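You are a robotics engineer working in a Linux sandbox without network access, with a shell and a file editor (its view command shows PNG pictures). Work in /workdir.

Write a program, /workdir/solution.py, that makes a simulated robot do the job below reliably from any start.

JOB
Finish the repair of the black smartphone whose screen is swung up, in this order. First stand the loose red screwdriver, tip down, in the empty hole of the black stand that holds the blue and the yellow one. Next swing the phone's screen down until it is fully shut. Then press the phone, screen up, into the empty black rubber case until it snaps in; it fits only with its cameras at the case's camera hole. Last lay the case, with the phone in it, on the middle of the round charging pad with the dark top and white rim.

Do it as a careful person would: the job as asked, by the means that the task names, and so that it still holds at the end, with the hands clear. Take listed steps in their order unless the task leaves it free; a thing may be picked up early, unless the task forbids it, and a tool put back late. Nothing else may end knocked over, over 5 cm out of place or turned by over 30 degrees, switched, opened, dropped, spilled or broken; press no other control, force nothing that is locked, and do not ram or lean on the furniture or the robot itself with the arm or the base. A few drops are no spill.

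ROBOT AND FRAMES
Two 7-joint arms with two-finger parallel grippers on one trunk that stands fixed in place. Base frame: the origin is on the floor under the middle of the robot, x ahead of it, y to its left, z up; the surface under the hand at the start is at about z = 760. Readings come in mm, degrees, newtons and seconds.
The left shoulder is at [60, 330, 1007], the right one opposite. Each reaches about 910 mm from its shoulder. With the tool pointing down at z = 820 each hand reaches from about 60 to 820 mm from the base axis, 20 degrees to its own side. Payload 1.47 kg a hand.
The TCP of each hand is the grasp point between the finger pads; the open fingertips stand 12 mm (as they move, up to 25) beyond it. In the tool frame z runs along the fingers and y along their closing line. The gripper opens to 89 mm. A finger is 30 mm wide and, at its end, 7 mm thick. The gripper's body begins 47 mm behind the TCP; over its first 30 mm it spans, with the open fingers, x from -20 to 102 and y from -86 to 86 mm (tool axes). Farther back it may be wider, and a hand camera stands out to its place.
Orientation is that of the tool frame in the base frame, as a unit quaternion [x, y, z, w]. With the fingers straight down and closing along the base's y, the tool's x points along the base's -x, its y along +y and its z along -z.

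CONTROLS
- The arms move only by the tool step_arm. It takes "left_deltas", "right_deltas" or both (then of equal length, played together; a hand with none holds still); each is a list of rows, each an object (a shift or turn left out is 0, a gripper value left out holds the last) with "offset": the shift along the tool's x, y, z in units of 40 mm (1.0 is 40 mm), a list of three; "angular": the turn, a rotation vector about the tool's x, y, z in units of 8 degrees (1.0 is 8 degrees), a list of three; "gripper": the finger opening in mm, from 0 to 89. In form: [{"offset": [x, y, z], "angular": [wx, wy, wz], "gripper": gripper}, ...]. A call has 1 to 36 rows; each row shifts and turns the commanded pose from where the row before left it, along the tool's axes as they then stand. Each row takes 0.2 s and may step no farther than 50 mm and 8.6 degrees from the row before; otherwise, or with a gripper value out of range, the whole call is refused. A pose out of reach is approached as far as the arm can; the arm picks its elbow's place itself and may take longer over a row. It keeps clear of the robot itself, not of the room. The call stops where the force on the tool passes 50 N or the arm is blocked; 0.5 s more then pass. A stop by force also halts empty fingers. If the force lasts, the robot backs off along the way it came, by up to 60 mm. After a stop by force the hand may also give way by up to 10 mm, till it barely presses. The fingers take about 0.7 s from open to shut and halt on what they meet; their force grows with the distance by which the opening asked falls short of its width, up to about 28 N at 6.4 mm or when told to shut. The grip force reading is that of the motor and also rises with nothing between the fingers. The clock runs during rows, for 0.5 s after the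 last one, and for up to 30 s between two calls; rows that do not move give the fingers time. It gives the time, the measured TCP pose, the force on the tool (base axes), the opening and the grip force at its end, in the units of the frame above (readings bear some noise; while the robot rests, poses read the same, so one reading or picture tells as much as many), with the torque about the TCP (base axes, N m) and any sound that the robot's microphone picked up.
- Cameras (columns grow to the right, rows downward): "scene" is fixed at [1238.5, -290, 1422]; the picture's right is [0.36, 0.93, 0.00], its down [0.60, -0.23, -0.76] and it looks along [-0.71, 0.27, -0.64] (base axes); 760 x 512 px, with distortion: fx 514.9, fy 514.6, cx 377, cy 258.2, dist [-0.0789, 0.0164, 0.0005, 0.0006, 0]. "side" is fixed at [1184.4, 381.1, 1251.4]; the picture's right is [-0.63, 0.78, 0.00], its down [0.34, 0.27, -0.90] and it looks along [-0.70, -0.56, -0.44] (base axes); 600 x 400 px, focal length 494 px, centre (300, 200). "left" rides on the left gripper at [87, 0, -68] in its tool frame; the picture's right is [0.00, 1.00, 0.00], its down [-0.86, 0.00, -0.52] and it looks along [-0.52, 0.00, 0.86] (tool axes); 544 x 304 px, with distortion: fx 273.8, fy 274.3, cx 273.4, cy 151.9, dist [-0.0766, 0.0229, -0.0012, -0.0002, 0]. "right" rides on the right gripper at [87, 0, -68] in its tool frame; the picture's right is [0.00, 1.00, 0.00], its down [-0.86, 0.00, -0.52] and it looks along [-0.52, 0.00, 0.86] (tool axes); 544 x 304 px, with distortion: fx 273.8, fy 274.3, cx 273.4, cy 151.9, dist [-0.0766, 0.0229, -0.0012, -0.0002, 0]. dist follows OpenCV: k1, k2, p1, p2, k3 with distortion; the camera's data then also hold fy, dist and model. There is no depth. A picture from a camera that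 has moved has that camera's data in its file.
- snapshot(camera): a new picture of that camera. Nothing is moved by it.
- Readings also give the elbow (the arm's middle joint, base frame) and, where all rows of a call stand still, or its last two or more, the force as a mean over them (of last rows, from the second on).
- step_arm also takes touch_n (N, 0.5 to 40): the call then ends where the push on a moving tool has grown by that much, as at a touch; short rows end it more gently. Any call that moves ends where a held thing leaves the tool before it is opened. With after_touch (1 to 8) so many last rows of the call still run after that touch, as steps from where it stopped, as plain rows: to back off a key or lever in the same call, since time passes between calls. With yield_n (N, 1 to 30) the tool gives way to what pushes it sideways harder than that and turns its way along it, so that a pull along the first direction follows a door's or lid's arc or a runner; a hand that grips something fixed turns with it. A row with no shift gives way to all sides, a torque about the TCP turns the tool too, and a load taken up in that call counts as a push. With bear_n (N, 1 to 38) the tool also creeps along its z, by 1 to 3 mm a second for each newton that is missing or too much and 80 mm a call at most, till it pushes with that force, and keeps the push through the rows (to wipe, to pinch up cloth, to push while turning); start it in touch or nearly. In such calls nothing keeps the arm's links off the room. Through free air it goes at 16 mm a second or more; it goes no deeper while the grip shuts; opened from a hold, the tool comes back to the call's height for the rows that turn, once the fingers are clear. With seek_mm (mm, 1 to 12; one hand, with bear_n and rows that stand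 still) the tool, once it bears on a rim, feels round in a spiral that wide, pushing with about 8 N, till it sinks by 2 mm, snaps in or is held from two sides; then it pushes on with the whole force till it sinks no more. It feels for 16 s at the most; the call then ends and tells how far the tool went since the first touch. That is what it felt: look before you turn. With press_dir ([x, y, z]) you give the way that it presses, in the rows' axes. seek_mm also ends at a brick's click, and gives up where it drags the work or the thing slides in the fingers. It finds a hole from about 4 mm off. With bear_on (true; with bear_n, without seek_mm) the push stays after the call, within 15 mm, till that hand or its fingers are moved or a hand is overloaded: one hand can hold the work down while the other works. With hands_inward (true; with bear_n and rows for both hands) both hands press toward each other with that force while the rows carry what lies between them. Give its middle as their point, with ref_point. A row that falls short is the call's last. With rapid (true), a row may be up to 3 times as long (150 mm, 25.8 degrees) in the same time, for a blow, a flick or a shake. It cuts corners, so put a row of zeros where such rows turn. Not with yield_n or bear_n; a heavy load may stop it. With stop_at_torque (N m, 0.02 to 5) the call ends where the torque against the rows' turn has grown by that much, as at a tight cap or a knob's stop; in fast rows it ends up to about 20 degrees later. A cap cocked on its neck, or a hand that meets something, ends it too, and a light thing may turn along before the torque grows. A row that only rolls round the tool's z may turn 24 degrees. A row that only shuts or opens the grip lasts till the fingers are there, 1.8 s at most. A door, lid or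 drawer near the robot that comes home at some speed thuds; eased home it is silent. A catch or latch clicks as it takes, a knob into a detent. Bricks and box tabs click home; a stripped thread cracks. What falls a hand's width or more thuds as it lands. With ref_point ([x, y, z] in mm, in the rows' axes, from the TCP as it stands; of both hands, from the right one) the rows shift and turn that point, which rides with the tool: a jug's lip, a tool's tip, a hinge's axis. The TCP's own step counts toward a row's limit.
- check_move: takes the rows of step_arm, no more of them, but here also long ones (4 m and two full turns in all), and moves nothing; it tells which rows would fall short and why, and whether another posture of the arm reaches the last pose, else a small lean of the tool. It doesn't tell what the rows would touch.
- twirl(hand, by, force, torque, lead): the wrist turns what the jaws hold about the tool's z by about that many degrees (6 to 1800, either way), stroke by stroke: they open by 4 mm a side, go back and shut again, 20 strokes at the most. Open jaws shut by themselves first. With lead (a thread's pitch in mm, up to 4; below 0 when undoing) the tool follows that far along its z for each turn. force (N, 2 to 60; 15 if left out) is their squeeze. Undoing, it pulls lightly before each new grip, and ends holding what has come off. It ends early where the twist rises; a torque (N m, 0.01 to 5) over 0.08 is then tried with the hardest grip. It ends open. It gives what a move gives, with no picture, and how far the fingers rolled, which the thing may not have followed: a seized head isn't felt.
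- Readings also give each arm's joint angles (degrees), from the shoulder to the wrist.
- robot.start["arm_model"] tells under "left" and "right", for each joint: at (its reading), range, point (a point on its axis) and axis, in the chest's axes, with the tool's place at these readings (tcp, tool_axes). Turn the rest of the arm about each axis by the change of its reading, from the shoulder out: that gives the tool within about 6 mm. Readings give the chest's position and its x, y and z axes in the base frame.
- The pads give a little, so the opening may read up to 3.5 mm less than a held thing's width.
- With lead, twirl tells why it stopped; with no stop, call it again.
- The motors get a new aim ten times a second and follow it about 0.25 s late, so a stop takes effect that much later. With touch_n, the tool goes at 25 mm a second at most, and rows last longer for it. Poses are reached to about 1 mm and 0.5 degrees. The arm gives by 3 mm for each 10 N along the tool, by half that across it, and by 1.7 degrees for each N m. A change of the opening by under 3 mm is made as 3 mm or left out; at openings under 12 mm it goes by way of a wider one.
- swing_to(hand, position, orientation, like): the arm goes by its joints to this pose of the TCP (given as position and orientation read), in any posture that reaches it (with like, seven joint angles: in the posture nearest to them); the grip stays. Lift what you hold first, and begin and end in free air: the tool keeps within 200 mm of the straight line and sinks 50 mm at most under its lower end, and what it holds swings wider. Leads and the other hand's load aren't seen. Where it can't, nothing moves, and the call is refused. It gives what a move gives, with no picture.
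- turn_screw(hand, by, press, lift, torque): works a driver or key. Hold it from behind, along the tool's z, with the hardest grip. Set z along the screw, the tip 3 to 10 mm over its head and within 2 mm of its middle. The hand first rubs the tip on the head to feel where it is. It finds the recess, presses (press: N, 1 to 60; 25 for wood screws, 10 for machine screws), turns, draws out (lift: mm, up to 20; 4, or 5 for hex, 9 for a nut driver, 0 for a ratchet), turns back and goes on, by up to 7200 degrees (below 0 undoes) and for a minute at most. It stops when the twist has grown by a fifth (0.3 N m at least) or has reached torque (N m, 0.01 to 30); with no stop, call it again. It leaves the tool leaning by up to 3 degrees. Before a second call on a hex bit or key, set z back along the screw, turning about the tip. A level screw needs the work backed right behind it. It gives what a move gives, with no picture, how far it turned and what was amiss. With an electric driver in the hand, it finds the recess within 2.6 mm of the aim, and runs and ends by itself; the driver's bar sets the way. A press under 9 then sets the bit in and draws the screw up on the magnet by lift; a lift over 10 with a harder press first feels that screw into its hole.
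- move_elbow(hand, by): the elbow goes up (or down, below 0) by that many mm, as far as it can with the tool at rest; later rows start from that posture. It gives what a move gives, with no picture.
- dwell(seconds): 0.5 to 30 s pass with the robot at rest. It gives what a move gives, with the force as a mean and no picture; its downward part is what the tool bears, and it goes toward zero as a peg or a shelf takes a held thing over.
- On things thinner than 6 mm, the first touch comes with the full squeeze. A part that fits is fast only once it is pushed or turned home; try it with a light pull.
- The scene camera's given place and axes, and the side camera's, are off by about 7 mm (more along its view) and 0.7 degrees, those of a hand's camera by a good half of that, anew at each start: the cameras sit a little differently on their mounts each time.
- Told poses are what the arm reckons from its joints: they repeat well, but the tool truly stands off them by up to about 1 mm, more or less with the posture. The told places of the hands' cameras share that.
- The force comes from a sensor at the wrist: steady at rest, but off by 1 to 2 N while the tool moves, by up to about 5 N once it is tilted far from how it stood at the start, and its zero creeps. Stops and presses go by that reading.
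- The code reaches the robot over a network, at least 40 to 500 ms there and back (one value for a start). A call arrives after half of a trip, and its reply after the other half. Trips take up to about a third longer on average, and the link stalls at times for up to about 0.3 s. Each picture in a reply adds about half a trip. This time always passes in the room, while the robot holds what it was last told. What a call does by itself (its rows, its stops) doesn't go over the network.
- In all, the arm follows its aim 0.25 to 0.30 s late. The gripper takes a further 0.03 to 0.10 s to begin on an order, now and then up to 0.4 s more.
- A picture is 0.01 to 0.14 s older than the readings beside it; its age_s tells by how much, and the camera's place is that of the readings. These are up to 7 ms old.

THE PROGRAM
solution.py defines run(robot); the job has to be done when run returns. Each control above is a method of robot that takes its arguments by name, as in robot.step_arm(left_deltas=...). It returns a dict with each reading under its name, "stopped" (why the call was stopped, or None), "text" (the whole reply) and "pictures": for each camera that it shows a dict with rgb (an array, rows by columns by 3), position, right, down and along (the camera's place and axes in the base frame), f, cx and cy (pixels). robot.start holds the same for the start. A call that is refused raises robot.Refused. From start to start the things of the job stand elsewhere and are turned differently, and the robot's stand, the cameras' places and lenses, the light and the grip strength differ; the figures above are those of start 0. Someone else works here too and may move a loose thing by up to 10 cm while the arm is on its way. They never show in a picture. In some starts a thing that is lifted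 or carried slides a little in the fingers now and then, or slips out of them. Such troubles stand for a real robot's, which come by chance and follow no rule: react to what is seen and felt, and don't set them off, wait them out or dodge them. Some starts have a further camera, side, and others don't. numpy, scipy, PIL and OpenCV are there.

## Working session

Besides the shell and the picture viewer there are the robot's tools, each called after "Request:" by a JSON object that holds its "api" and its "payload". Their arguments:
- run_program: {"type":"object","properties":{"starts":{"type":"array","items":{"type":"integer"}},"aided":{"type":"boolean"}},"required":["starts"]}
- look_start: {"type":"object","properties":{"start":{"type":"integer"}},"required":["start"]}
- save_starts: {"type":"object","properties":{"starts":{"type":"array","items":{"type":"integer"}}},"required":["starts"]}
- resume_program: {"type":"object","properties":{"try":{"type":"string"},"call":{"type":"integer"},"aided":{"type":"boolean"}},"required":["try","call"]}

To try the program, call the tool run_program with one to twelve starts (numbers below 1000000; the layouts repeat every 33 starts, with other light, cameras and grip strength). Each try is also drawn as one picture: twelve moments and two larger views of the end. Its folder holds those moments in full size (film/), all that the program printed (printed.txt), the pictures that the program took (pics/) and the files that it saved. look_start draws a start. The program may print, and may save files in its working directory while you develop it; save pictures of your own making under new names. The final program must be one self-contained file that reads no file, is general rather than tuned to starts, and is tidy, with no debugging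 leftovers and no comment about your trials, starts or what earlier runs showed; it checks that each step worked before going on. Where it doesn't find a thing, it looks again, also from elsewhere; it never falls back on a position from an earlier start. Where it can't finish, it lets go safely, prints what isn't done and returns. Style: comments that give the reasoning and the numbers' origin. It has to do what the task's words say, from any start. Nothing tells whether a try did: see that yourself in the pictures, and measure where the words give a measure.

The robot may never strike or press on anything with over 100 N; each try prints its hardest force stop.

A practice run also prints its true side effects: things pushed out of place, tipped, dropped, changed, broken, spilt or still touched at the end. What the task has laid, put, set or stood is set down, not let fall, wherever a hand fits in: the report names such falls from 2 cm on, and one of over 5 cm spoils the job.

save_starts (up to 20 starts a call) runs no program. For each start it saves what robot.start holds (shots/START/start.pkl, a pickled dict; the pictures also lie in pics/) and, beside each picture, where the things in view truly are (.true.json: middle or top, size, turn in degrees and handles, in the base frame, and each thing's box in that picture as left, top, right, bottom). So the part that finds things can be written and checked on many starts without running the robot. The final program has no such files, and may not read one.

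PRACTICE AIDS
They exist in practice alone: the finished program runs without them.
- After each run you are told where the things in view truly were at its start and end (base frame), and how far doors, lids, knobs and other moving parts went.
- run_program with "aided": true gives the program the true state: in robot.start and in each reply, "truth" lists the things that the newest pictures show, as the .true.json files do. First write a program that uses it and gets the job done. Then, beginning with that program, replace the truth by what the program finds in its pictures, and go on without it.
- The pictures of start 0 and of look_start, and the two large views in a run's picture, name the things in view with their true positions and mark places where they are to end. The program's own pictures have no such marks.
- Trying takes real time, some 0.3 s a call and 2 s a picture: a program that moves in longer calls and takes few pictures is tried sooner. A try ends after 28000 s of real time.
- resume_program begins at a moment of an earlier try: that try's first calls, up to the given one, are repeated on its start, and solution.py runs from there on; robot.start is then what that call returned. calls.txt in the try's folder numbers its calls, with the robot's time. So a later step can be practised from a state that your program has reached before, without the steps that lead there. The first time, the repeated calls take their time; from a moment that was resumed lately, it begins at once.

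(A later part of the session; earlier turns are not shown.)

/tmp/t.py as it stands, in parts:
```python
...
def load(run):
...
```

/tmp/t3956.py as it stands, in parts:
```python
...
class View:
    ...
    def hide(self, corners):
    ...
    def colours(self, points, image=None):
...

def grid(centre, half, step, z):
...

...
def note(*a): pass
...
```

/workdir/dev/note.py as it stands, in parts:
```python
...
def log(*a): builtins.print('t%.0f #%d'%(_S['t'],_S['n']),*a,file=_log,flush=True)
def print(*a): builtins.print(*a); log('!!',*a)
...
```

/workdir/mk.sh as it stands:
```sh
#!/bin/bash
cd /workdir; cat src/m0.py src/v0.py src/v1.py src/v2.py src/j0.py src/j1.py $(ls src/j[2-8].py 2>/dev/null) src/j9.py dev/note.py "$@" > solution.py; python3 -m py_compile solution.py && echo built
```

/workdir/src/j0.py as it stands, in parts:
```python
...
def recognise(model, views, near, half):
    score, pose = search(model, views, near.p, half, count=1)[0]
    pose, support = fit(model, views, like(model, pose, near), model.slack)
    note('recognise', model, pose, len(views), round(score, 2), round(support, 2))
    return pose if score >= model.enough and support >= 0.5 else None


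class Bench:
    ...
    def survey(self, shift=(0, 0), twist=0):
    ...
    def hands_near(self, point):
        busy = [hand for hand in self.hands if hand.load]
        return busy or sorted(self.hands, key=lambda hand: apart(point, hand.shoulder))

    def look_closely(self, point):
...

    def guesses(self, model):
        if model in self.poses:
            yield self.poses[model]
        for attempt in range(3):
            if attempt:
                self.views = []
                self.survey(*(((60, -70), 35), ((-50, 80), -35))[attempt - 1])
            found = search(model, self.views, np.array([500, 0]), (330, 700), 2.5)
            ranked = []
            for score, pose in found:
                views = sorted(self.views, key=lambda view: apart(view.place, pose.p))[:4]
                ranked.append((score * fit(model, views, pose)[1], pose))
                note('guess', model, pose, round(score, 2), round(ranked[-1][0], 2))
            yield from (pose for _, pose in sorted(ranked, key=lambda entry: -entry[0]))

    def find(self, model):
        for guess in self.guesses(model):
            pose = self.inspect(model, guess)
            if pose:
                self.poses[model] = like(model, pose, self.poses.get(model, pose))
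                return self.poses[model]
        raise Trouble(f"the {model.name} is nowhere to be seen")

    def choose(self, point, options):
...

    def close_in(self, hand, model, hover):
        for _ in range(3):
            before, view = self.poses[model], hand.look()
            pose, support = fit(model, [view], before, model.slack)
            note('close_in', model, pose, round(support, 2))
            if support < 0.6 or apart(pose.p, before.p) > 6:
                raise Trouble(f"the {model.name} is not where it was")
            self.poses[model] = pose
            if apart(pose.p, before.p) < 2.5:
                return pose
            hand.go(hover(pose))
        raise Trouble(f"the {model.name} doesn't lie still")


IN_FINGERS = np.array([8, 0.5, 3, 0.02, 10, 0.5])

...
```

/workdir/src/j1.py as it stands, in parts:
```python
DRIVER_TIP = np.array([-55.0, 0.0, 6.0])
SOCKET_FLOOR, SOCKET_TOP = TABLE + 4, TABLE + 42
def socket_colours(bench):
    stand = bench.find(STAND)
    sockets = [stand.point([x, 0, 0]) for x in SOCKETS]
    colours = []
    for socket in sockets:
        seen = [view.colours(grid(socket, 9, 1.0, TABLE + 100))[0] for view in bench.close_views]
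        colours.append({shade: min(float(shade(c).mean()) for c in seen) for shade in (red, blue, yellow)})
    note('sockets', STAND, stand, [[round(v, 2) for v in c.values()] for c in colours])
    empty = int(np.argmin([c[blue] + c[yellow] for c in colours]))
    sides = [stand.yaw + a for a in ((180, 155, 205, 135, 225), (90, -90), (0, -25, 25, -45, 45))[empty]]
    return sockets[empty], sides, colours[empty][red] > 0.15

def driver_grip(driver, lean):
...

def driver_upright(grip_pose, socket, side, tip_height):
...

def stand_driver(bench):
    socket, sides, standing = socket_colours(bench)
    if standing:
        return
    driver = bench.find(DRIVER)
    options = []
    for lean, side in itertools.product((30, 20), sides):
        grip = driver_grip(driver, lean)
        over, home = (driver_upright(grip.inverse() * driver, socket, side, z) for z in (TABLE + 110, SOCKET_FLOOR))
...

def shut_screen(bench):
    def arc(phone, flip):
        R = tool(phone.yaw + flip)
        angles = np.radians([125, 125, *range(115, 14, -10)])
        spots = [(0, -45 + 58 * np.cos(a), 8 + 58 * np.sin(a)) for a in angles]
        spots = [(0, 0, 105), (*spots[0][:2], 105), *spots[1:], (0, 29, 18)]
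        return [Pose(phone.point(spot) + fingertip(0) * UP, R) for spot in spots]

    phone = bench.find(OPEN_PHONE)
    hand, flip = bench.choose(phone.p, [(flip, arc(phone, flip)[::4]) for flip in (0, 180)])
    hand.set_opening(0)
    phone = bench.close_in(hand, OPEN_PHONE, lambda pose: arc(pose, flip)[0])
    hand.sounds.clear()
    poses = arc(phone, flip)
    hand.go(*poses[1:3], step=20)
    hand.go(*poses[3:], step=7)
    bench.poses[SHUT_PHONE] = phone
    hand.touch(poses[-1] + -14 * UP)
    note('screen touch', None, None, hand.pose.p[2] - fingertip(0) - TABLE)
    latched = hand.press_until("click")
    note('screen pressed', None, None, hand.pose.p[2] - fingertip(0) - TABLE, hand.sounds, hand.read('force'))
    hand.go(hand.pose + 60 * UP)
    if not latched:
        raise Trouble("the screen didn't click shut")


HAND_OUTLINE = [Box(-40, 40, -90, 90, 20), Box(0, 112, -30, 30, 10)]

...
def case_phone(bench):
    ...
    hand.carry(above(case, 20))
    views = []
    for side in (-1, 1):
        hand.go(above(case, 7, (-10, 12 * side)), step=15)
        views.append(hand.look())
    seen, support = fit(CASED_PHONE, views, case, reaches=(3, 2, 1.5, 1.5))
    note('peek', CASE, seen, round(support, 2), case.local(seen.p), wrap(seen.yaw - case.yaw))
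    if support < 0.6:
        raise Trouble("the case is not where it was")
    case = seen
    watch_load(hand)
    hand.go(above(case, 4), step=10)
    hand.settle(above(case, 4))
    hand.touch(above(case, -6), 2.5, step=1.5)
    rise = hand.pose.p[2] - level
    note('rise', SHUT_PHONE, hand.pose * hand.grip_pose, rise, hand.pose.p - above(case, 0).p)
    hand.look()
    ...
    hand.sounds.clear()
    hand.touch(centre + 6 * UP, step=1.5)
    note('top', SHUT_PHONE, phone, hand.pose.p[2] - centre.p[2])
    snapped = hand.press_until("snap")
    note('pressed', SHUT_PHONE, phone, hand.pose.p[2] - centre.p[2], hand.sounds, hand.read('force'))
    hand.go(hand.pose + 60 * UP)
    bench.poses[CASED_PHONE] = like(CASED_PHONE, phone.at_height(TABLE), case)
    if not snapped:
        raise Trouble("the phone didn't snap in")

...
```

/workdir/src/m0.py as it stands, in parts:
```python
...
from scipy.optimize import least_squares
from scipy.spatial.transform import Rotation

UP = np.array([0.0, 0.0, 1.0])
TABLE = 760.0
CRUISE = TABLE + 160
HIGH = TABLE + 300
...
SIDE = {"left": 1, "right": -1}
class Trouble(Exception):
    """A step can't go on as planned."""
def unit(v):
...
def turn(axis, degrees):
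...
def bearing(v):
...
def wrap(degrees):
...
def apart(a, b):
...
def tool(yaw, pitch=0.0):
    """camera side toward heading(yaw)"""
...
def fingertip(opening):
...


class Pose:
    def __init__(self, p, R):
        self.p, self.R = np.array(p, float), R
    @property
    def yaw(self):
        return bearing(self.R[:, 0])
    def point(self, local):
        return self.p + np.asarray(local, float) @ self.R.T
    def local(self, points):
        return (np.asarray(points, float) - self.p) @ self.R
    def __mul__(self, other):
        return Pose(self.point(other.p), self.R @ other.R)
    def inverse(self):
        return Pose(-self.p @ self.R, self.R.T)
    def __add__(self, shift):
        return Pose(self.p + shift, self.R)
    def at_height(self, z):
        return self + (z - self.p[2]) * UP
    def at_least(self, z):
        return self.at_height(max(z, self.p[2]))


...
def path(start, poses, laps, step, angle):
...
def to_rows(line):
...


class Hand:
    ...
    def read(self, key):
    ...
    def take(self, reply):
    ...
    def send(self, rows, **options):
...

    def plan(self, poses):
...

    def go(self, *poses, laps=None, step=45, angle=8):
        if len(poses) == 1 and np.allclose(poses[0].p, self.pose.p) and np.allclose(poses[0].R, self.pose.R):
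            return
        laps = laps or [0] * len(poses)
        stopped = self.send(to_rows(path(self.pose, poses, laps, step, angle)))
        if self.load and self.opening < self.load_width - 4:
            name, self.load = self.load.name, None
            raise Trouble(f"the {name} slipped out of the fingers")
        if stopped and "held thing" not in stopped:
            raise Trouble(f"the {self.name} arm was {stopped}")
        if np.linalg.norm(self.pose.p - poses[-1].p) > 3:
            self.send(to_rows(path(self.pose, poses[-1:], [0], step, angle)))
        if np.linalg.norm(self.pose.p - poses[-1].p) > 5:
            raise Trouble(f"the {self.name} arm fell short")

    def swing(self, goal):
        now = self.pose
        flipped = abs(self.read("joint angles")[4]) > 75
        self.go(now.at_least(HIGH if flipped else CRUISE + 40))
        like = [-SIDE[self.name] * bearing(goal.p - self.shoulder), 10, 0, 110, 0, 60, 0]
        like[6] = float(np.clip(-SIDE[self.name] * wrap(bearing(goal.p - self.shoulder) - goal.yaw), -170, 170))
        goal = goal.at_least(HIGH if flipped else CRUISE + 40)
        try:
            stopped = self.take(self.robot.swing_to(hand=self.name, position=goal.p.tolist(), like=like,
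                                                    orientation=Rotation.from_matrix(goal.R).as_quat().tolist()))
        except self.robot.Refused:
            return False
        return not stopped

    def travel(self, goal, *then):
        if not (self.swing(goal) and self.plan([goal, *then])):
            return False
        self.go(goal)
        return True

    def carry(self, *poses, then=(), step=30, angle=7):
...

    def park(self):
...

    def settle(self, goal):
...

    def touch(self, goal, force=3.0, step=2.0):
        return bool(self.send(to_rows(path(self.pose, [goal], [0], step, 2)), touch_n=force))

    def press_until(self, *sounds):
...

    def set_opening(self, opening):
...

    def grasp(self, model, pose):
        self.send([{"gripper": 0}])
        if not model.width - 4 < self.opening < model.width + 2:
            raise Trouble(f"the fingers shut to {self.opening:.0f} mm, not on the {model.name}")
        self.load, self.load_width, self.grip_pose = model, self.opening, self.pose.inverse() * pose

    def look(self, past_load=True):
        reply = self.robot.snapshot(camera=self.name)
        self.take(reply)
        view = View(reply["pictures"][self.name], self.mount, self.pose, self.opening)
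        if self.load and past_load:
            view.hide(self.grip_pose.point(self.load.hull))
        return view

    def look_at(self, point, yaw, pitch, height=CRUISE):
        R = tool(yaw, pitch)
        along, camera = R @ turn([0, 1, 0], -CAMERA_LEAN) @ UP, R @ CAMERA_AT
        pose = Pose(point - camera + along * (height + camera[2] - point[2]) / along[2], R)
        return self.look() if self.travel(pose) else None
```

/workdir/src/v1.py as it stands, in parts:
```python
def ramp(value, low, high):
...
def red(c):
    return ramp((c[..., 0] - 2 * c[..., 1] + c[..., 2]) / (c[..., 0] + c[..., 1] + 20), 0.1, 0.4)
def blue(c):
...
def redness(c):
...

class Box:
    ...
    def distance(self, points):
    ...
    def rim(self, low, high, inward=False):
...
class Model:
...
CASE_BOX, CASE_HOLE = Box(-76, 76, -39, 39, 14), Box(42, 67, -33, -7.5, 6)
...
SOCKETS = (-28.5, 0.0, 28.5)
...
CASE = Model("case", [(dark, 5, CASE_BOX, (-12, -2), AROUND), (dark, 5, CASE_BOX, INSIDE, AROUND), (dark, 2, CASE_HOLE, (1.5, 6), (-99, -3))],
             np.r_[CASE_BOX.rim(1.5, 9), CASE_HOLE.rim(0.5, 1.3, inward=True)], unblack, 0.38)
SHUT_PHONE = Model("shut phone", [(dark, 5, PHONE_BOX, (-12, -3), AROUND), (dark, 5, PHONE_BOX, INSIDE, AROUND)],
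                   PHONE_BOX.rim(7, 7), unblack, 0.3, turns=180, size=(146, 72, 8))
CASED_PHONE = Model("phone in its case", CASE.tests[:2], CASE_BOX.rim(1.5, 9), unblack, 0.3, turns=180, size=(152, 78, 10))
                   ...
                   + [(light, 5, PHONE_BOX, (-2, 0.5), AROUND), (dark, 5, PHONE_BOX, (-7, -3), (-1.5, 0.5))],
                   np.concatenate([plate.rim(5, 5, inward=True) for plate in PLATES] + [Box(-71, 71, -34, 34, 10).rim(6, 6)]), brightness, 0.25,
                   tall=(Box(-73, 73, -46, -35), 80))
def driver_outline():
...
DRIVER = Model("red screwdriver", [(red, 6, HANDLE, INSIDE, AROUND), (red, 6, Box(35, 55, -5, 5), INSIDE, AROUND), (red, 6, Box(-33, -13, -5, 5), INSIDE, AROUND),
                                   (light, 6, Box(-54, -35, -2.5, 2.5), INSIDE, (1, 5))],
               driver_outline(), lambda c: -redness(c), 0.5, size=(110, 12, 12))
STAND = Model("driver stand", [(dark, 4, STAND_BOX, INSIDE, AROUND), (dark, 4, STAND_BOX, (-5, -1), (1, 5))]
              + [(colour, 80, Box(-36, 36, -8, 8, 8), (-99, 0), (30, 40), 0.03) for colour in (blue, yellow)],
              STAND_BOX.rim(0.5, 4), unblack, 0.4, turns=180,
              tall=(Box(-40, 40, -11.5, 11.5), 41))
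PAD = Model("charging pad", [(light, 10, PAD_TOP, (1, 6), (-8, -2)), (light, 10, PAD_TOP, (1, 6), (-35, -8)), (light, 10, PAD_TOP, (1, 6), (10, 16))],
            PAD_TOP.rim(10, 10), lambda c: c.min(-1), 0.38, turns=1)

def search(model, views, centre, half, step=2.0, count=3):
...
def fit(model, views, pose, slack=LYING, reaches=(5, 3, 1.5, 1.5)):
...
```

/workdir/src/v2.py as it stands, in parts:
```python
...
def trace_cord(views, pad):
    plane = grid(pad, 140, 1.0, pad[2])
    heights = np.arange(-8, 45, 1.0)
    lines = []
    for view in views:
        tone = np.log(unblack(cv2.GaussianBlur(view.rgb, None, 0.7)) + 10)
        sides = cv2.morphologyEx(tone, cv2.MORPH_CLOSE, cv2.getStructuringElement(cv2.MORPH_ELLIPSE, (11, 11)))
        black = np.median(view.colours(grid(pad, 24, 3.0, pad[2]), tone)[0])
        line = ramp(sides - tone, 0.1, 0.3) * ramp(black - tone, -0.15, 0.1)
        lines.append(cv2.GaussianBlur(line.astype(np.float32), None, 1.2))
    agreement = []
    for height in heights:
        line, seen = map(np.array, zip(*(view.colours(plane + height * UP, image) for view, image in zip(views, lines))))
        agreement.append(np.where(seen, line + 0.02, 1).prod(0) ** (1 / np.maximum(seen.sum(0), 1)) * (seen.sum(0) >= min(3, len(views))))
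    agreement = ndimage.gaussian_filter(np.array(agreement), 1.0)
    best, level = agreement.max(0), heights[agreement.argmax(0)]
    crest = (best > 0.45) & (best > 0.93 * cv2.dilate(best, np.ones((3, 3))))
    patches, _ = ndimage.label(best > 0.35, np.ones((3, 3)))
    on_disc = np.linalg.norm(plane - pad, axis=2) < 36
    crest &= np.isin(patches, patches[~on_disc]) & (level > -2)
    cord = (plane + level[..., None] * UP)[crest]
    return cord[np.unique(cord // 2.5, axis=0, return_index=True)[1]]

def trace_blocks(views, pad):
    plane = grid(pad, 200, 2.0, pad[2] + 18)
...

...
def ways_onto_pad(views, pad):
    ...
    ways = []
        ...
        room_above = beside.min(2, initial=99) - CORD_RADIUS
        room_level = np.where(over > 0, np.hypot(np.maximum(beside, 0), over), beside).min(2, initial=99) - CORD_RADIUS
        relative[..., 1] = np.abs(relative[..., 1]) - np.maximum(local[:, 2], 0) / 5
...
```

View /workdir/v/a.png

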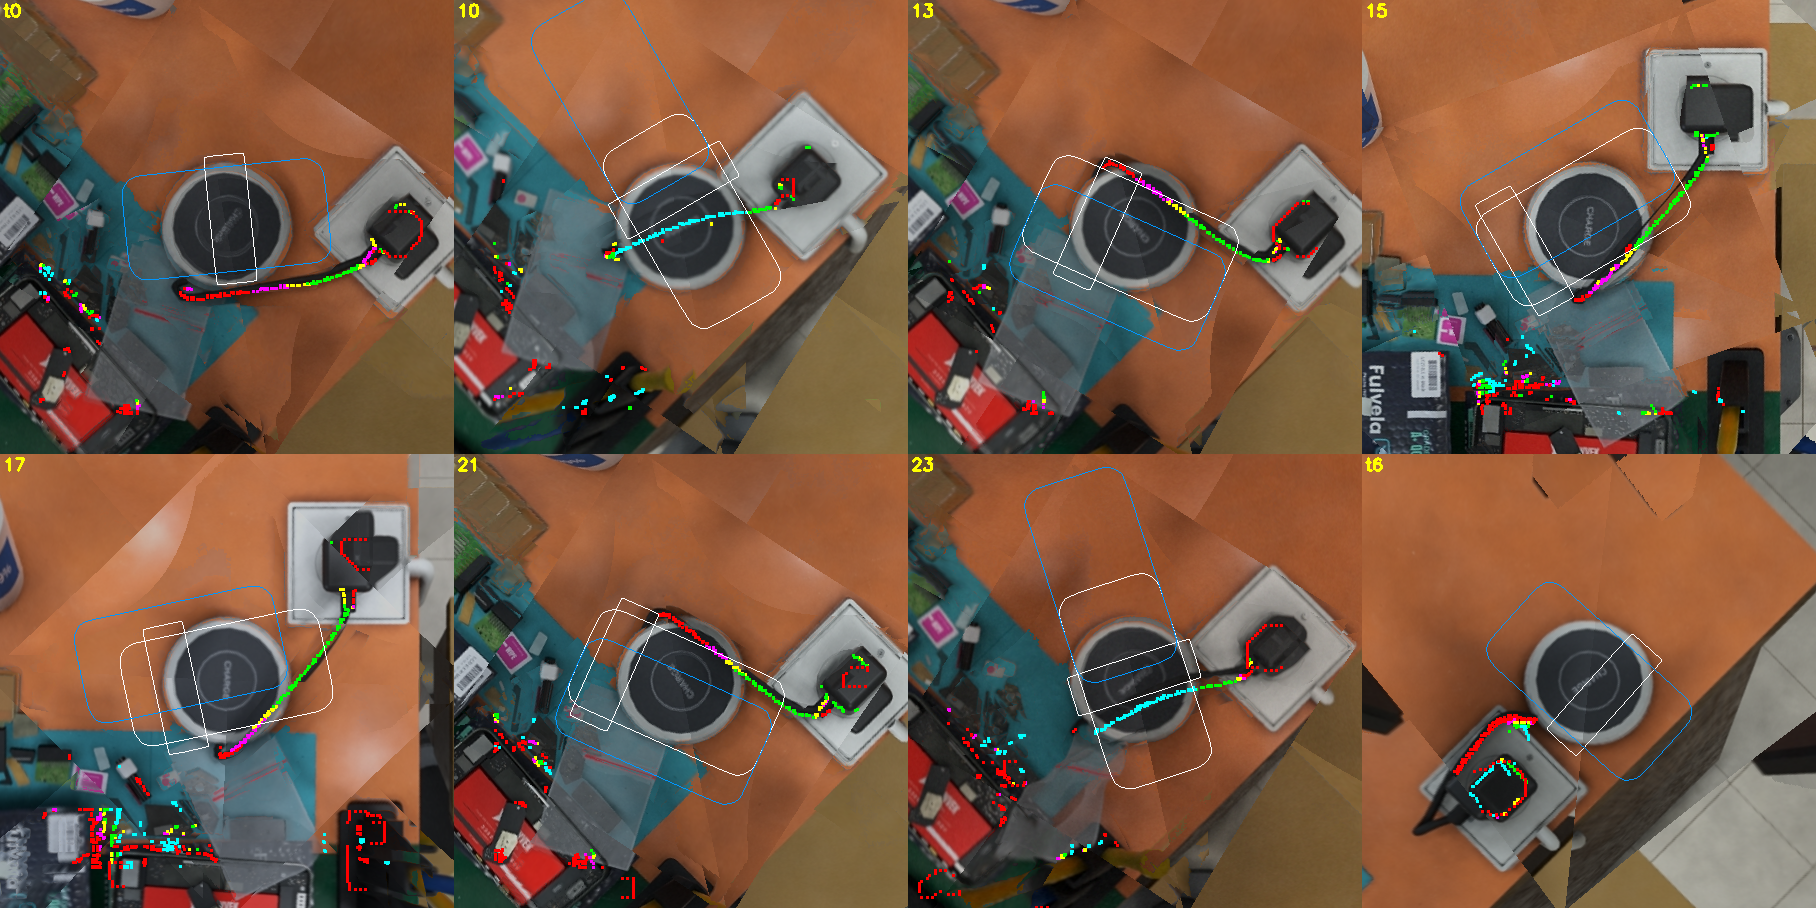

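```bash
cd /workdir; python3 - <<'EOF'
s=open('src/v2.py').read()
a=s.index("    patches, _ = ndimage.label"); b=s.index("def trace_blocks")
s=s[:a]+'''    points = (plane + level[..., None] * UP)[crest & (level > -2)]
    points = points[np.unique(points // 2.5, axis=0, return_index=True)[1]]
    runs = connected_components(cdist(points, points) < 5)[1]
    return points[[np.ptp(points[runs == run], axis=0).max() > 12 for run in runs]].reshape(-1, 3)

'''+s[b:]
s=s.replace("np.hypot(np.maximum(beside, 0), over), beside)","np.hypot(np.maximum(beside, 0), over), np.maximum(beside, 2.5 * over))")
open('src/v2.py','w').write(s)

s=open('src/m0.py').read()
s=s.replace("from scipy.spatial.transform","from scipy.sparse.csgraph import connected_components\nfrom scipy.spatial.distance import cdist\nfrom scipy.spatial.transform")
s=s.replace("CRUISE = TABLE + 160","CRUISE = TABLE + 195")
s=s.replace('''        if self.load and self.opening < self.load_width - 4:
            name, self.load = self.load.name, None
            raise Trouble(f"the {name} slipped out of the fingers")
''','''        self.check_load()
''')
s=s.replace('''    def go(self,''','''    @property
    def holds(self):
        return self.load is not None and abs(self.opening - self.load_width) < 4

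    def check_load(self):
        if self.load and not self.holds:
            raise Trouble(f"the {self.load.name} slipped out of the fingers")

    def rise(self, height):
        for _ in range(2):
            if self.pose.p[2] < height - 5:
                self.send(to_rows(path(self.pose, [self.pose.at_height(height)], [0], 45, 8)))

    def go(self,''')
s=s.replace('''        if len(poses) == 1 and np.allclose(poses[0].p, self.pose.p) and np.allclose(poses[0].R, self.pose.R):
            return
''','')
a=s.index("    def swing(self"); b=s.index("        try:\n            stopped = self.take(self.robot.swing_to")
s=s[:a]+'''    def swing(self, goal):
        upright = abs(self.read("joint angles")[4]) < 75 and self.pose.R[2, 2] < -0.8
        height = CRUISE if upright else HIGH
        self.rise(height)
        goal, outward = goal.at_least(height), bearing(goal.p - self.shoulder)
        like = [-SIDE[self.name] * outward, 10, 0, 110, 0, 60, -SIDE[self.name] * wrap(outward - goal.yaw)]
'''+s[b:]
s=s.replace('''        if not (self.swing(goal) and self.plan([goal, *then])):
            return False
        self.go(goal)
        return True
''','''        if not self.swing(goal):
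            return False
        if then or np.linalg.norm(self.pose.p - goal.p) > 5:
            if not self.plan([goal, *then]):
                return False
            self.go(goal)
        return True
''')
s=s.replace('''        return bool(self.send(to_rows(path(self.pose, [goal], [0], step, 2)), touch_n=force))
''','''        stopped = self.send(to_rows(path(self.pose, [goal], [0], step, 2)), touch_n=force)
        self.check_load()
        return bool(stopped)
''')
s=s.replace('''    def grasp(self, model, pose):''','''    def grasp(self, model, pose, carry_height):''')
s=s.replace('''self.pose.inverse() * pose
''','''self.pose.inverse() * pose
        self.taken_at, self.carry_height = self.pose, carry_height

    def release(self):
        self.set_opening(min(self.opening + (14 if self.opening < 30 else 7), 89))

    def put_back(self):
        self.carry(self.pose.at_least(self.carry_height), self.taken_at.at_height(self.carry_height), self.taken_at + 20 * UP)
        self.touch(self.taken_at + -2 * UP)
''')
s=s.replace("def look_at(self, point, yaw, pitch, height=CRUISE):","def look_at(self, point, yaw, pitch):").replace("(height + camera[2]","(CRUISE + camera[2]")
open('src/m0.py','w').write(s)

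s=open('src/v1.py').read()
s=s.replace("""ramp((c[..., 0] - 2 * c[..., 1] + c[..., 2]) / (c[..., 0] + c[..., 1] + 20), 0.1, 0.4)""","""ramp(redness(c) / (c[..., 0] + c[..., 1] + 20), 0.1, 0.4) * (c[..., 0] > c[..., 2])""")
s=s.replace("inward=True)], unblack, 0.38)","inward=True)], unblack, 0.4)").replace("brightness, 0.25,\n","brightness, 0.15,\n")
s=s.replace("lambda c: -redness(c), 0.5, size=(110, 12, 12))","lambda c: -redness(c), 0.35, size=(110, 12, 12), slack=np.array([20, 20, 4, 0.02, 3, 20, 1]))")
s=s.replace("lambda c: c.min(-1), 0.38, turns=1)","""lambda c: c.min(-1), 0.28, turns=1)
PAD_RIM = Model("charging pad", [], Box(-45, 45, -45, 45, 45).rim(3, 9), lambda c: -c.min(-1), 0, turns=1)""")
open('src/v1.py','w').write(s)

s=open('src/j0.py').read()
s=s.replace("return pose if score >= model.enough and support >= 0.5 else None","return pose if score * support >= model.enough else None")
a=s.index("    def guesses("); b=s.index("    def find(")
s=s[:a]+'''    def guesses(self, model):
        stale = model in self.poses
        if stale:
            yield self.poses[model]
        for shift, twist in [(None, None)] * (not stale) + [((60, -70), 35), ((-40, 80), -35)]:
            if shift:
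                self.views = []
                self.survey(shift, twist)
            ranked = []
            for score, pose in search(model, self.views, np.array([540, 0]), (300, 700), 2.5):
                views = sorted(self.views, key=lambda view: apart(view.place, pose.p))[:4]
                ranked.append((score * fit(model, views, pose, model.slack)[1], pose))
                note('guess', model, pose, round(score, 2), round(ranked[-1][0], 2))
            yield from (pose for rank, pose in sorted(ranked, key=lambda entry: -entry[0]) if rank > model.enough / 3)

'''+s[b:]
s=s.replace('''        busy = [hand for hand in self.hands if hand.load]
        return busy or sorted(self.hands, key=lambda hand: apart(point, hand.shoulder))
''','''        return sorted(self.hands, key=lambda hand: apart(point, hand.shoulder))
''')
s=s.replace("            pose, support = fit(model, [view], before, model.slack)\n","            pose, support = fit(model, [view], before)\n")
a=s.index("IN_FINGERS =")
s=s[:a]
open('src/j0.py','w').write(s)

s=open('src/j1.py').read()
s=s.replace("grid(socket, 9, 1.0, TABLE + 100)","grid(socket, 3, 1.0, TABLE + 62)").replace("{shade: min(float(shade(c).mean()) for c in seen)","{shade: float(np.mean(shade(np.array(seen))))").replace("[red] > 0.15","[red] > 0.5")
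a=s.index("def stand_driver"); b=s.index("def shut_screen")
s=s[:a]+'''def driver_in_hand(hand, guess):
    view = hand.look(past_load=False)
    pose, support = fit(DRIVER, [view], hand.pose * guess, np.array([8, 0.5, 3, 0.02, 10, 0.5, 0.5]), (12, 8, 5, 3, 1.5, 1.5))
    note('watch', DRIVER, pose, round(support, 2), (guess.inverse() * hand.pose.inverse() * pose).p)
    if support < 0.5:
        raise Trouble("the screwdriver has shifted in the fingers")
    return hand.pose.inverse() * pose

def stand_driver(bench):
    socket, sides, standing = socket_colours(bench)
    if standing:
        return
    driver = bench.find(DRIVER)
    options = []
    for lean, side in itertools.product((30, 20), sides):
        grip = driver_grip(driver, lean)
        over, home = (driver_upright(grip.inverse() * driver, socket, side, z) for z in (TABLE + 110, SOCKET_FLOOR))
        options.append(((lean, side), [grip + 60 * UP, grip, grip.at_height(over.p[2]), over, home, home + -70 * home.R[:, 2]]))
    hand, (lean, side) = bench.choose((driver.p + socket) / 2, options)
    hand.set_opening(35)
    bench.close_in(hand, DRIVER, lambda pose: driver_grip(pose, lean) + 60 * UP)
    hand.go(driver_grip(bench.poses[DRIVER], lean) + 20 * UP)
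    driver = bench.close_in(hand, DRIVER, lambda pose: driver_grip(pose, lean) + 20 * UP)
    grip = driver_grip(driver, lean)
    hand.touch(grip.at_height(grip.p[2] - (driver.p[2] - TABLE) - 1), 3)
    hand.grasp(DRIVER, driver + (hand.pose.p[2] - grip.p[2]) * UP, CRUISE)
    seen = driver_in_hand(hand, hand.grip_pose)
    bias = seen.inverse() * hand.grip_pose
    hand.go(grip + 30 * UP, step=10)

    over = driver_upright(hand.grip_pose, socket, side, TABLE + 110)
    hand.carry(hand.pose.at_least(over.p[2]), over, over + -50 * UP, then=[over + -106 * UP])
    hand.grip_pose = driver_in_hand(hand, seen) * bias
    hand.go(driver_upright(hand.grip_pose, socket, side, SOCKET_TOP + 8))
    hand.touch(driver_upright(hand.grip_pose, socket, side, SOCKET_FLOOR - 3), 3, step=3)
    driver = hand.pose * hand.grip_pose
    view = hand.look(past_load=False)
    neck = red(view.colours(driver.point(grid((-27, 0), (3, 2), 1.0, 6)))[0]).mean()
    note('inserted', DRIVER, driver, driver.point(DRIVER_TIP) - socket, neck)
    if driver.point(DRIVER_TIP)[2] > SOCKET_FLOOR + 12 or neck > 0.3:
        raise Trouble("the screwdriver didn't go into the hole")
    hand.release()
    hand.go(hand.pose + -70 * hand.pose.R[:, 2], step=20)
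    bench.poses[DRIVER] = Pose(socket, np.eye(3))
    if not socket_colours(bench)[2]:
        raise Trouble("the screwdriver isn't in the stand")


'''+s[b:]
s=s[:s.index("HAND_OUTLINE =")]
open('src/j1.py','w').write(s)
EOF
cat > src/j2.py <<'EOF'
HAND_OUTLINE = [Box(-40, 40, -90, 90, 20), Box(0, 112, -30, 30, 10)]

def room_by_stand(bench, pose, grip_pose):
    rods = bench.poses[STAND].point([[x, 0, 0] for x in SOCKETS])
    return min([box.distance(pose.local(rods)).min() for box in HAND_OUTLINE] + [CASE_BOX.distance((pose * grip_pose).local(rods)).min()]) - 12

def flat_grip(model, thing, flip, along):
    return Pose(thing.point([along, 0, 0]) + (fingertip(model.width) + 2.3) * UP, tool(thing.yaw + flip))

def level(pose, height=TABLE):
    return Pose(pose.p, turn(UP, pose.yaw)).at_height(height)

def past_stand(bench, start, goal, grip_pose):
    outward = unit(np.cross(goal.p - start.p + [1e-3, 0, 0], UP))
    outward *= np.sign(outward @ (start.p - bench.poses[STAND].p))
    ways = []
    for bow, lap in itertools.product((0, 40, 80, 120), (0, 1)):
        half = wrap(goal.yaw - start.yaw) / 2
        via = Pose((start.p + goal.p) / 2 + bow * outward, tool(start.yaw + half - np.sign(half) * 180 * lap))
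        room = min(room_by_stand(bench, pose, grip_pose) for pose in path(start, [via, goal], [0, 0], 15, 8))
        ways.append((max(15 - room, 0) * 20 + bow / 2 + 50 * lap, len(ways), room, via))
    return [via for _, _, room, via in sorted(ways) if room > -5]

def carry_flat(bench, hand, goal, then):
    for via in past_stand(bench, hand.pose, goal, hand.grip_pose):
        if hand.plan([via, goal, then]) == [0, 0, 0]:
            return hand.go(via, goal, step=30, angle=7)
    raise Trouble(f"the {hand.name} arm can't carry the {hand.load.name} past the stand")

def pick_flat(bench, hand, model, flip, along, lift):
    hand.set_opening(89)
    bench.close_in(hand, model, lambda pose: flat_grip(model, pose, flip, along) + 70 * UP)
    hand.go(flat_grip(model, bench.poses[model], flip, along) + 20 * UP)
    thing = bench.close_in(hand, model, lambda pose: flat_grip(model, pose, flip, along) + 20 * UP)
    grip = flat_grip(model, thing, flip, along)
    if hand.touch(grip, 4, step=3) and hand.pose.p[2] > grip.p[2] + 3:
        raise Trouble(f"the fingers met something beside the {model.name}")
    thing = thing + hand.pose.R[:, 1] * (hand.pose.R[:, 1] @ (hand.pose.p - thing.p))
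    hand.grasp(model, thing, grip.p[2] + lift)

def phone_in_hand(hand, reaches):
    pose, support = fit(SHUT_PHONE, [hand.look(past_load=False)], hand.pose * hand.grip_pose, reaches=reaches)
    note('watch', SHUT_PHONE, pose, round(support, 2), ((hand.pose * hand.grip_pose).inverse() * pose).p)
    if support < 0.5:
        raise Trouble("the phone has shifted in the fingers")
    hand.grip_pose = hand.pose.inverse() * pose

def case_phone(bench):
    case, phone = bench.find(CASE), bench.find(SHUT_PHONE)
    options = []
    for flip in (180, 0):
        pick, place = flat_grip(SHUT_PHONE, phone, flip, -2), flat_grip(SHUT_PHONE, case, flip, -2)
        room = room_by_stand(bench, place, place.inverse() * case)
        options.append((-min(room, 30), len(options), (flip, [pick + 70 * UP, pick, pick + 30 * UP, place + 30 * UP, place])))
    hand, flip = bench.choose((phone.p + case.p) / 2, [option for _, _, option in sorted(options)])
    pick_flat(bench, hand, SHUT_PHONE, flip, -2, 30)
    phone_in_hand(hand, (4, 2, 1.5, 1.5))
    floor = hand.pose.p[2]
    hand.go(hand.pose + 30 * UP, step=10)

    def above(gap, shift=(0, 0)):
        pose = level(case) * hand.grip_pose.inverse()
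        return Pose(pose.point([*shift, 0]), tool(pose.yaw)).at_height(floor + 10 + gap)

    peeks = [next(above(20, (14, side * y)) for y in (36, 28, 20, 12)
                  if y == 12 or room_by_stand(bench, above(20, (14, side * y)), hand.grip_pose) > 3) for side in (-1, 1)]
    peeks.sort(key=lambda pose: apart(pose.p, hand.pose.p))
    carry_flat(bench, hand, peeks[0], above(-5))
    views = [hand.look()]
    hand.go(peeks[1], step=20)
    views.append(hand.look())
    seen, support = fit(CASED_PHONE, views, case, reaches=(4, 2, 1.5, 1.5))
    note('peek', CASE, seen, round(support, 2), case.local(seen.p), wrap(seen.yaw - case.yaw))
    if support < 0.7:
        raise Trouble("the case is not where it was")
    case = seen
    hand.go(above(4), step=10)
    hand.settle(above(4))
    hand.touch(above(-6), 2.5, step=1.5)
    rise = hand.pose.p[2] - floor
    note('rise', SHUT_PHONE, hand.pose * hand.grip_pose, rise, hand.pose.p - above(0).p)
    hand.look()
    if rise > 8.8:
        hand.send([{}] * 3, bear_n=6, seek_mm=3)
        note('seek', SHUT_PHONE, hand.pose * hand.grip_pose, hand.pose.p[2] - floor)
    phone = level(hand.pose * hand.grip_pose)
    hand.release()
    hand.go(hand.pose + 60 * UP, step=20)
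    hand.look()
    hand.set_opening(20)
    centre = Pose(phone.p + fingertip(20) * UP, hand.pose.R)
    hand.go(centre + 22 * UP)
    hand.sounds.clear()
    hand.touch(centre + 6 * UP, step=1.5)
    note('top', SHUT_PHONE, phone, hand.pose.p[2] - centre.p[2])
    snapped = hand.press_until("snap")
    note('pressed', SHUT_PHONE, phone, hand.pose.p[2] - centre.p[2], hand.sounds, hand.read('force'))
    hand.rise(hand.pose.p[2] + 60)
    bench.poses[CASED_PHONE] = bench.poses[SHUT_PHONE] = bench.poses[CASE] = phone
    if not snapped:
        raise Trouble("the phone didn't snap in")


def lay_on_pad(bench):
    pad = bench.find(PAD)
    views, top = bench.close_views, pad.p + 10 * UP
    for yaw in (125, 0, -125):
        hand = bench.hands_near(top)[0]
        view = hand.look_at(top, bearing(top - hand.shoulder) + yaw, 0)
        views += [view] if view else []
    pad = fit(PAD, views, pad)[0]
    ways = ways_onto_pad(views, pad.p + 10 * UP)
    case = bench.find(CASED_PHONE)

    def over_pad(way, share):
        _, yaw, _, off, back, aside, _ = way
        return Pose(pad.p + turn(UP, yaw) @ [-share * back, off + share * aside, 10], turn(UP, yaw))

    options, tried = [], set()
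    for way in ways[:3000]:
        for flip in (0, 180):
            pick = flat_grip(CASED_PHONE, case, flip, way[2])
            start, end = (flat_grip(CASED_PHONE, over_pad(way, share), flip, way[2]) for share in (1, 0))
            key = (way[1] // 30, flip)
            if key not in tried and min(room_by_stand(bench, pose, pick.inverse() * case) for pose in (pick, start, end)) > 3:
                tried.add(key)
                options.append(((way, flip), [pick + 70 * UP, pick, pick + 47 * UP, start + 37 * UP, start, end]))
    hand, (way, flip) = bench.choose((case.p + pad.p) / 2, options[:8])
    note('way', None, None, round(way[0], 1), way[1:6], np.array(way[6]), flip, hand.name)
    pick_flat(bench, hand, CASED_PHONE, flip, way[2], 47)
    floor = hand.pose.p[2]
    hand.go(hand.pose + 47 * UP, step=10)

    def at(share, gap):
        pose = over_pad(way, share) * hand.grip_pose.inverse()
        return Pose(pose.p, tool(pose.yaw)).at_height(floor + 10 + gap)

    beside = [Pose(pad.p - at(1, 37).R @ [25, y, 0], at(1, 37).R).at_height(floor + 47) for y in (-80, 80)]
    peek = max(beside, key=lambda pose: min(room_by_stand(bench, pose, hand.grip_pose), 20) * 20 - apart(pose.p, hand.pose.p))
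    carry_flat(bench, hand, peek, at(1, 37))
    seen, support = fit(PAD, [hand.look()], pad)
    note('peek', PAD, seen, support, seen.p - pad.p)
    if support < 0.4 or apart(seen.p, pad.p) > 5:
        raise Trouble("the pad is not where it was")
    hand.go(at(1, 37), step=25)
    met = hand.touch(at(1, -0.5), 2.5, step=3)
    note('down', CASED_PHONE, hand.pose * hand.grip_pose, met, hand.pose.p[2] - floor - 10, hand.read('force'))
    if way[4] or way[5]:
        hand.go(at(1, max(hand.pose.p[2] - floor - 10, 0) + 1.5))
        met = hand.touch(at(0, 1.5), 4, step=4)
        note('slid', CASED_PHONE, hand.pose * hand.grip_pose, met, hand.pose.p - at(0, 0).p, hand.read('force'))
        hand.touch(hand.pose.at_height(floor + 9), 2.5, step=1)
    case = level(hand.pose * hand.grip_pose, TABLE + 10)
    hand.look()
    hand.release()
    hand.go(hand.pose + 60 * UP, step=15)
    views = bench.look_closely(case.p)
    case, support = fit(CASED_PHONE, views, case, np.array([20, 20, 3, 3, 3, 20, 1]))
    for view in views:
        view.hide(view.tool_pose.local(case.point(CASED_PHONE.hull)))
    pad, pad_support = fit(PAD_RIM, views, pad, reaches=(8, 5, 3, 1.5))
    note('laid', CASED_PHONE, case, support, np.degrees(np.arccos(case.R[2, 2])))
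    note('pad', PAD, pad, pad_support, case.local(pad.p))
EOF
cat > src/j9.py <<'EOF'

def let_go(bench):
    for hand in bench.hands:
        if hand.holds:
            try:
                hand.put_back()
            except Trouble:
                hand.send(to_rows(path(hand.pose, [hand.pose.at_height(TABLE + 10)], [0], 5, 8)), touch_n=3)
        if hand.load:
            bench.poses[hand.load] = level(hand.pose * hand.grip_pose)
            hand.release()
        hand.rise(CRUISE)


STEPS = [("stand the red screwdriver in its hole", stand_driver), ("shut the phone's screen", shut_screen),
         ("press the phone into its case", case_phone), ("lay the case on the charging pad", lay_on_pad)]

def run(robot):
    bench = Bench(robot)
    bench.survey()
    for number, (name, step) in enumerate(STEPS):
        for attempt in range(4):
            try:
                step(bench)
                break
            except Trouble as trouble:
                print(f"Trying to {name}: {trouble}.")
                let_go(bench)
        else:
            print("Not done: " + "; ".join(name for name, _ in STEPS[number:]) + ".")
            break
    for hand in bench.hands:
        hand.park()
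EOF
cat > lg.sh <<'EOF'
#!/bin/bash
# condensed log of runs
for r in "$@"; do echo "== $r"; grep -v -E "guess|refused|posture|sockets|close_in|heard|recognise|screen touch" runs/$r/log.txt | sed -E 's/  +/ /g; s/\[ /[/g; s/ \]/]/g; s/(watch|peek|rise|seek|top|pressed|inserted|down|slid|laid|pad) [a-z ]+ \[[^]]*\] yaw [-0-9.]+/\1/' | cut -c1-150 | head -${N:-40}; done
EOF
chmod +x lg.sh; ./mk.sh
```

```text
built
```

Request:
{"api": "run_program", "payload": {"starts": [10,13], "aided": true}}

```text
start 10: the program ran to its end; ended at 240 s after 132 calls; force stops 0; side effects: none; picture: runs/023_start10/film.png
truly, at the start (base frame, mm): red precision screwdriver middle [608.0, 241.0, 766.0], turned -135.0 degrees; front driver stand hole top [440.0, -143.0, 764.0], turned -135.0 degrees; phone screen middle [565.0, 88.0, 804.0], turned to 95.0 degrees (shut 0.0, open 115.0); black phone case middle [392.0, -32.0, 765.0], turned -128.0 degrees; charging pad top [597.0, -219.0, 770.0], turned 115.0 degrees; blue precision screwdriver middle [463.0, -163.0, 819.0], turned -135.0 degrees; yellow precision screwdriver middle [483.0, -182.0, 819.0], turned -135.0 degrees; black phone battery middle [535.0, 122.0, 763.0], turned -143.0 degrees; black smartphone middle [542.0, 118.0, 763.0], turned -143.0 degrees; battery connector middle [543.0, 94.0, 764.0], turned to 0.0 degrees (shut 0.0, open 45.0); screen connector middle [560.0, 108.0, 764.0], turned to 0.0 degrees (shut 0.0, open 45.0); black driver stand middle [460.0, -163.0, 781.0], turned -135.0 degrees; case side button middle [440.0, -34.0, 765.0], slid to -0.0 (shut 0.0, open 1.0); black speaker module middle [525.0, -51.0, 772.0], turned 163.0 degrees; red phone battery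 middle [521.0, -49.0, 768.0], turned -139.0 degrees; opened phone middle [528.0, -56.0, 767.0], turned -139.0 degrees
truly, at the end (base frame, mm): red precision screwdriver middle [641.0, 235.0, 766.0], turned -134.0 degrees; front driver stand hole top [440.0, -143.0, 764.0], turned -135.0 degrees; phone screen middle [565.0, 88.0, 804.0], turned to 95.0 degrees (shut 0.0, open 115.0); black phone case middle [392.0, -32.0, 765.0], turned -128.0 degrees; charging pad top [597.0, -219.0, 770.0], turned 115.0 degrees; yellow precision screwdriver middle [483.0, -182.0, 819.0], turned -135.0 degrees; blue precision screwdriver middle [463.0, -163.0, 819.0], turned -135.0 degrees; black driver stand middle [460.0, -163.0, 781.0], turned -135.0 degrees; wireless charging pad plug middle [636.0, -311.0, 772.0], turned -135.0 degrees
truly, parts that move: phone screen turns from 0 (shut) to 115 (open) degrees: 95 at the start, 95 to 95 on the way, 95 at the end; battery connector turns from 0 (shut) to 45 (open) degrees: 0 at the start, 0 to 0 on the way, 0 at the end; screen connector turns from 0 (shut) to 45 (open) degrees: 0 at the start, 0 to 0 on the way, 0 at the end; case side button slides from 0 (shut) to 1 (open) mm: -0 at the start, -0 to -0 on the way, -0 at the end; right mouse button slides from 0 (shut) to 1 (open) mm: -0 at the start, -0 to -0 on the way, -0 at the end; left mouse button slides from 0 (shut) to 1 (open) mm: -0 at the start, -0 to -0 on the way, -0 at the end; mouse wheel turns from 0 (shut) to 360 (open) degrees: -0 at the start, -0 to -0 on the way, -0 at the end
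Trying to stand the red screwdriver in its hole: the screwdriver didn't go into the hole.
Trying to stand the red screwdriver in its hole: the screwdriver didn't go into the hole.
Trying to stand the red screwdriver in its hole: the screwdriver has shifted in the fingers.
Trying to stand the red screwdriver in its hole: the red screwdriver is not where it was.
Not done: stand the red screwdriver in its hole; shut the phone's screen; press the phone into its case; lay the case on the charging pad.

start 13: the program ran to its end; ended at 440 s after 217 calls; force stops 0; side effects: none; picture: runs/023_start13/film.png
truly, at the start (base frame, mm): red precision screwdriver middle [608.0, 241.0, 766.0], turned -135.0 degrees; front driver stand hole top [440.0, -143.0, 764.0], turned -135.0 degrees; phone screen middle [565.0, 88.0, 804.0], turned to 95.0 degrees (shut 0.0, open 115.0); black phone case middle [368.0, -30.0, 765.0], turned -49.0 degrees; charging pad top [638.0, -185.0, 770.0], turned 40.0 degrees; blue precision screwdriver middle [463.0, -163.0, 819.0], turned -135.0 degrees; yellow precision screwdriver middle [483.0, -182.0, 819.0], turned -135.0 degrees; black driver stand middle [460.0, -163.0, 781.0], turned -135.0 degrees; grey loudspeaker middle [544.0, -120.0, 763.0], turned -135.0 degrees; black speaker module middle [525.0, -51.0, 772.0], turned 163.0 degrees; clear zip bag middle [566.0, -125.0, 766.0], its own corners [[523.0, -68.0, 773.0], [495.0, -136.0, 770.0], [610.0, -182.0, 761.0], [636.0, -113.0, 761.0]], 100% lying open; red phone battery middle [521.0, -49.0, 768.0], turned -139.0 degrees; opened phone middle [528.0, -56.0, 767.0], turned -139.0 degrees; flat screen pouch middle [529.0, -56.0, 762.0], turned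 -134.0 degrees; black sub board middle [579.0, -98.0, 762.0], turned -135.0 degrees; grey earpiece flex middle [596.0, -115.0, 762.0], turned -135.0 degrees
truly, at the end (base frame, mm): red precision screwdriver middle [446.0, -143.0, 817.0], turned 73.0 degrees; front driver stand hole top [440.0, -143.0, 764.0], turned -135.0 degrees; phone screen middle [565.0, 88.0, 804.0], turned to 95.0 degrees (shut 0.0, open 115.0); black phone case middle [368.0, -30.0, 765.0], turned -49.0 degrees; charging pad top [638.0, -185.0, 770.0], turned 40.0 degrees; yellow precision screwdriver middle [483.0, -182.0, 819.0], turned -135.0 degrees; blue precision screwdriver middle [463.0, -163.0, 819.0], turned -135.0 degrees; black driver stand middle [460.0, -163.0, 781.0], turned -135.0 degrees; wireless charging pad plug middle [636.0, -311.0, 772.0], turned -135.0 degrees
truly, parts that move: phone screen turns from 0 (shut) to 115 (open) degrees: 95 at the start, 95 to 95 on the way, 95 at the end; case side button slides from 0 (shut) to 1 (open) mm: -0 at the start, -0 to -0 on the way, -0 at the end; screen connector turns from 0 (shut) to 45 (open) degrees: 0 at the start, 0 to 0 on the way, 0 at the end; battery connector turns from 0 (shut) to 45 (open) degrees: 0 at the start, 0 to 0 on the way, 0 at the end; right mouse button slides from 0 (shut) to 1 (open) mm: -0 at the start, -0 to -0 on the way, -0 at the end; left mouse button slides from 0 (shut) to 1 (open) mm: -0 at the start, -0 to -0 on the way, -0 at the end; mouse wheel turns from 0 (shut) to 360 (open) degrees: -0 at the start, -0 to -0 on the way, -0 at the end; phone power key slides from 0 (shut) to 1 (open) mm: -0 at the start, -0 to -0 on the way, -0 at the end
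Trying to stand the red screwdriver in its hole: the screwdriver has shifted in the fingers.
Trying to stand the red screwdriver in its hole: the screwdriver isn't in the stand.
Trying to stand the red screwdriver in its hole: the red screwdriver is nowhere to be seen.
Trying to stand the red screwdriver in its hole: the red screwdriver is nowhere to be seen.
Not done: stand the red screwdriver in its hole; shut the phone's screen; press the phone into its case; lay the case on the charging pad.
```

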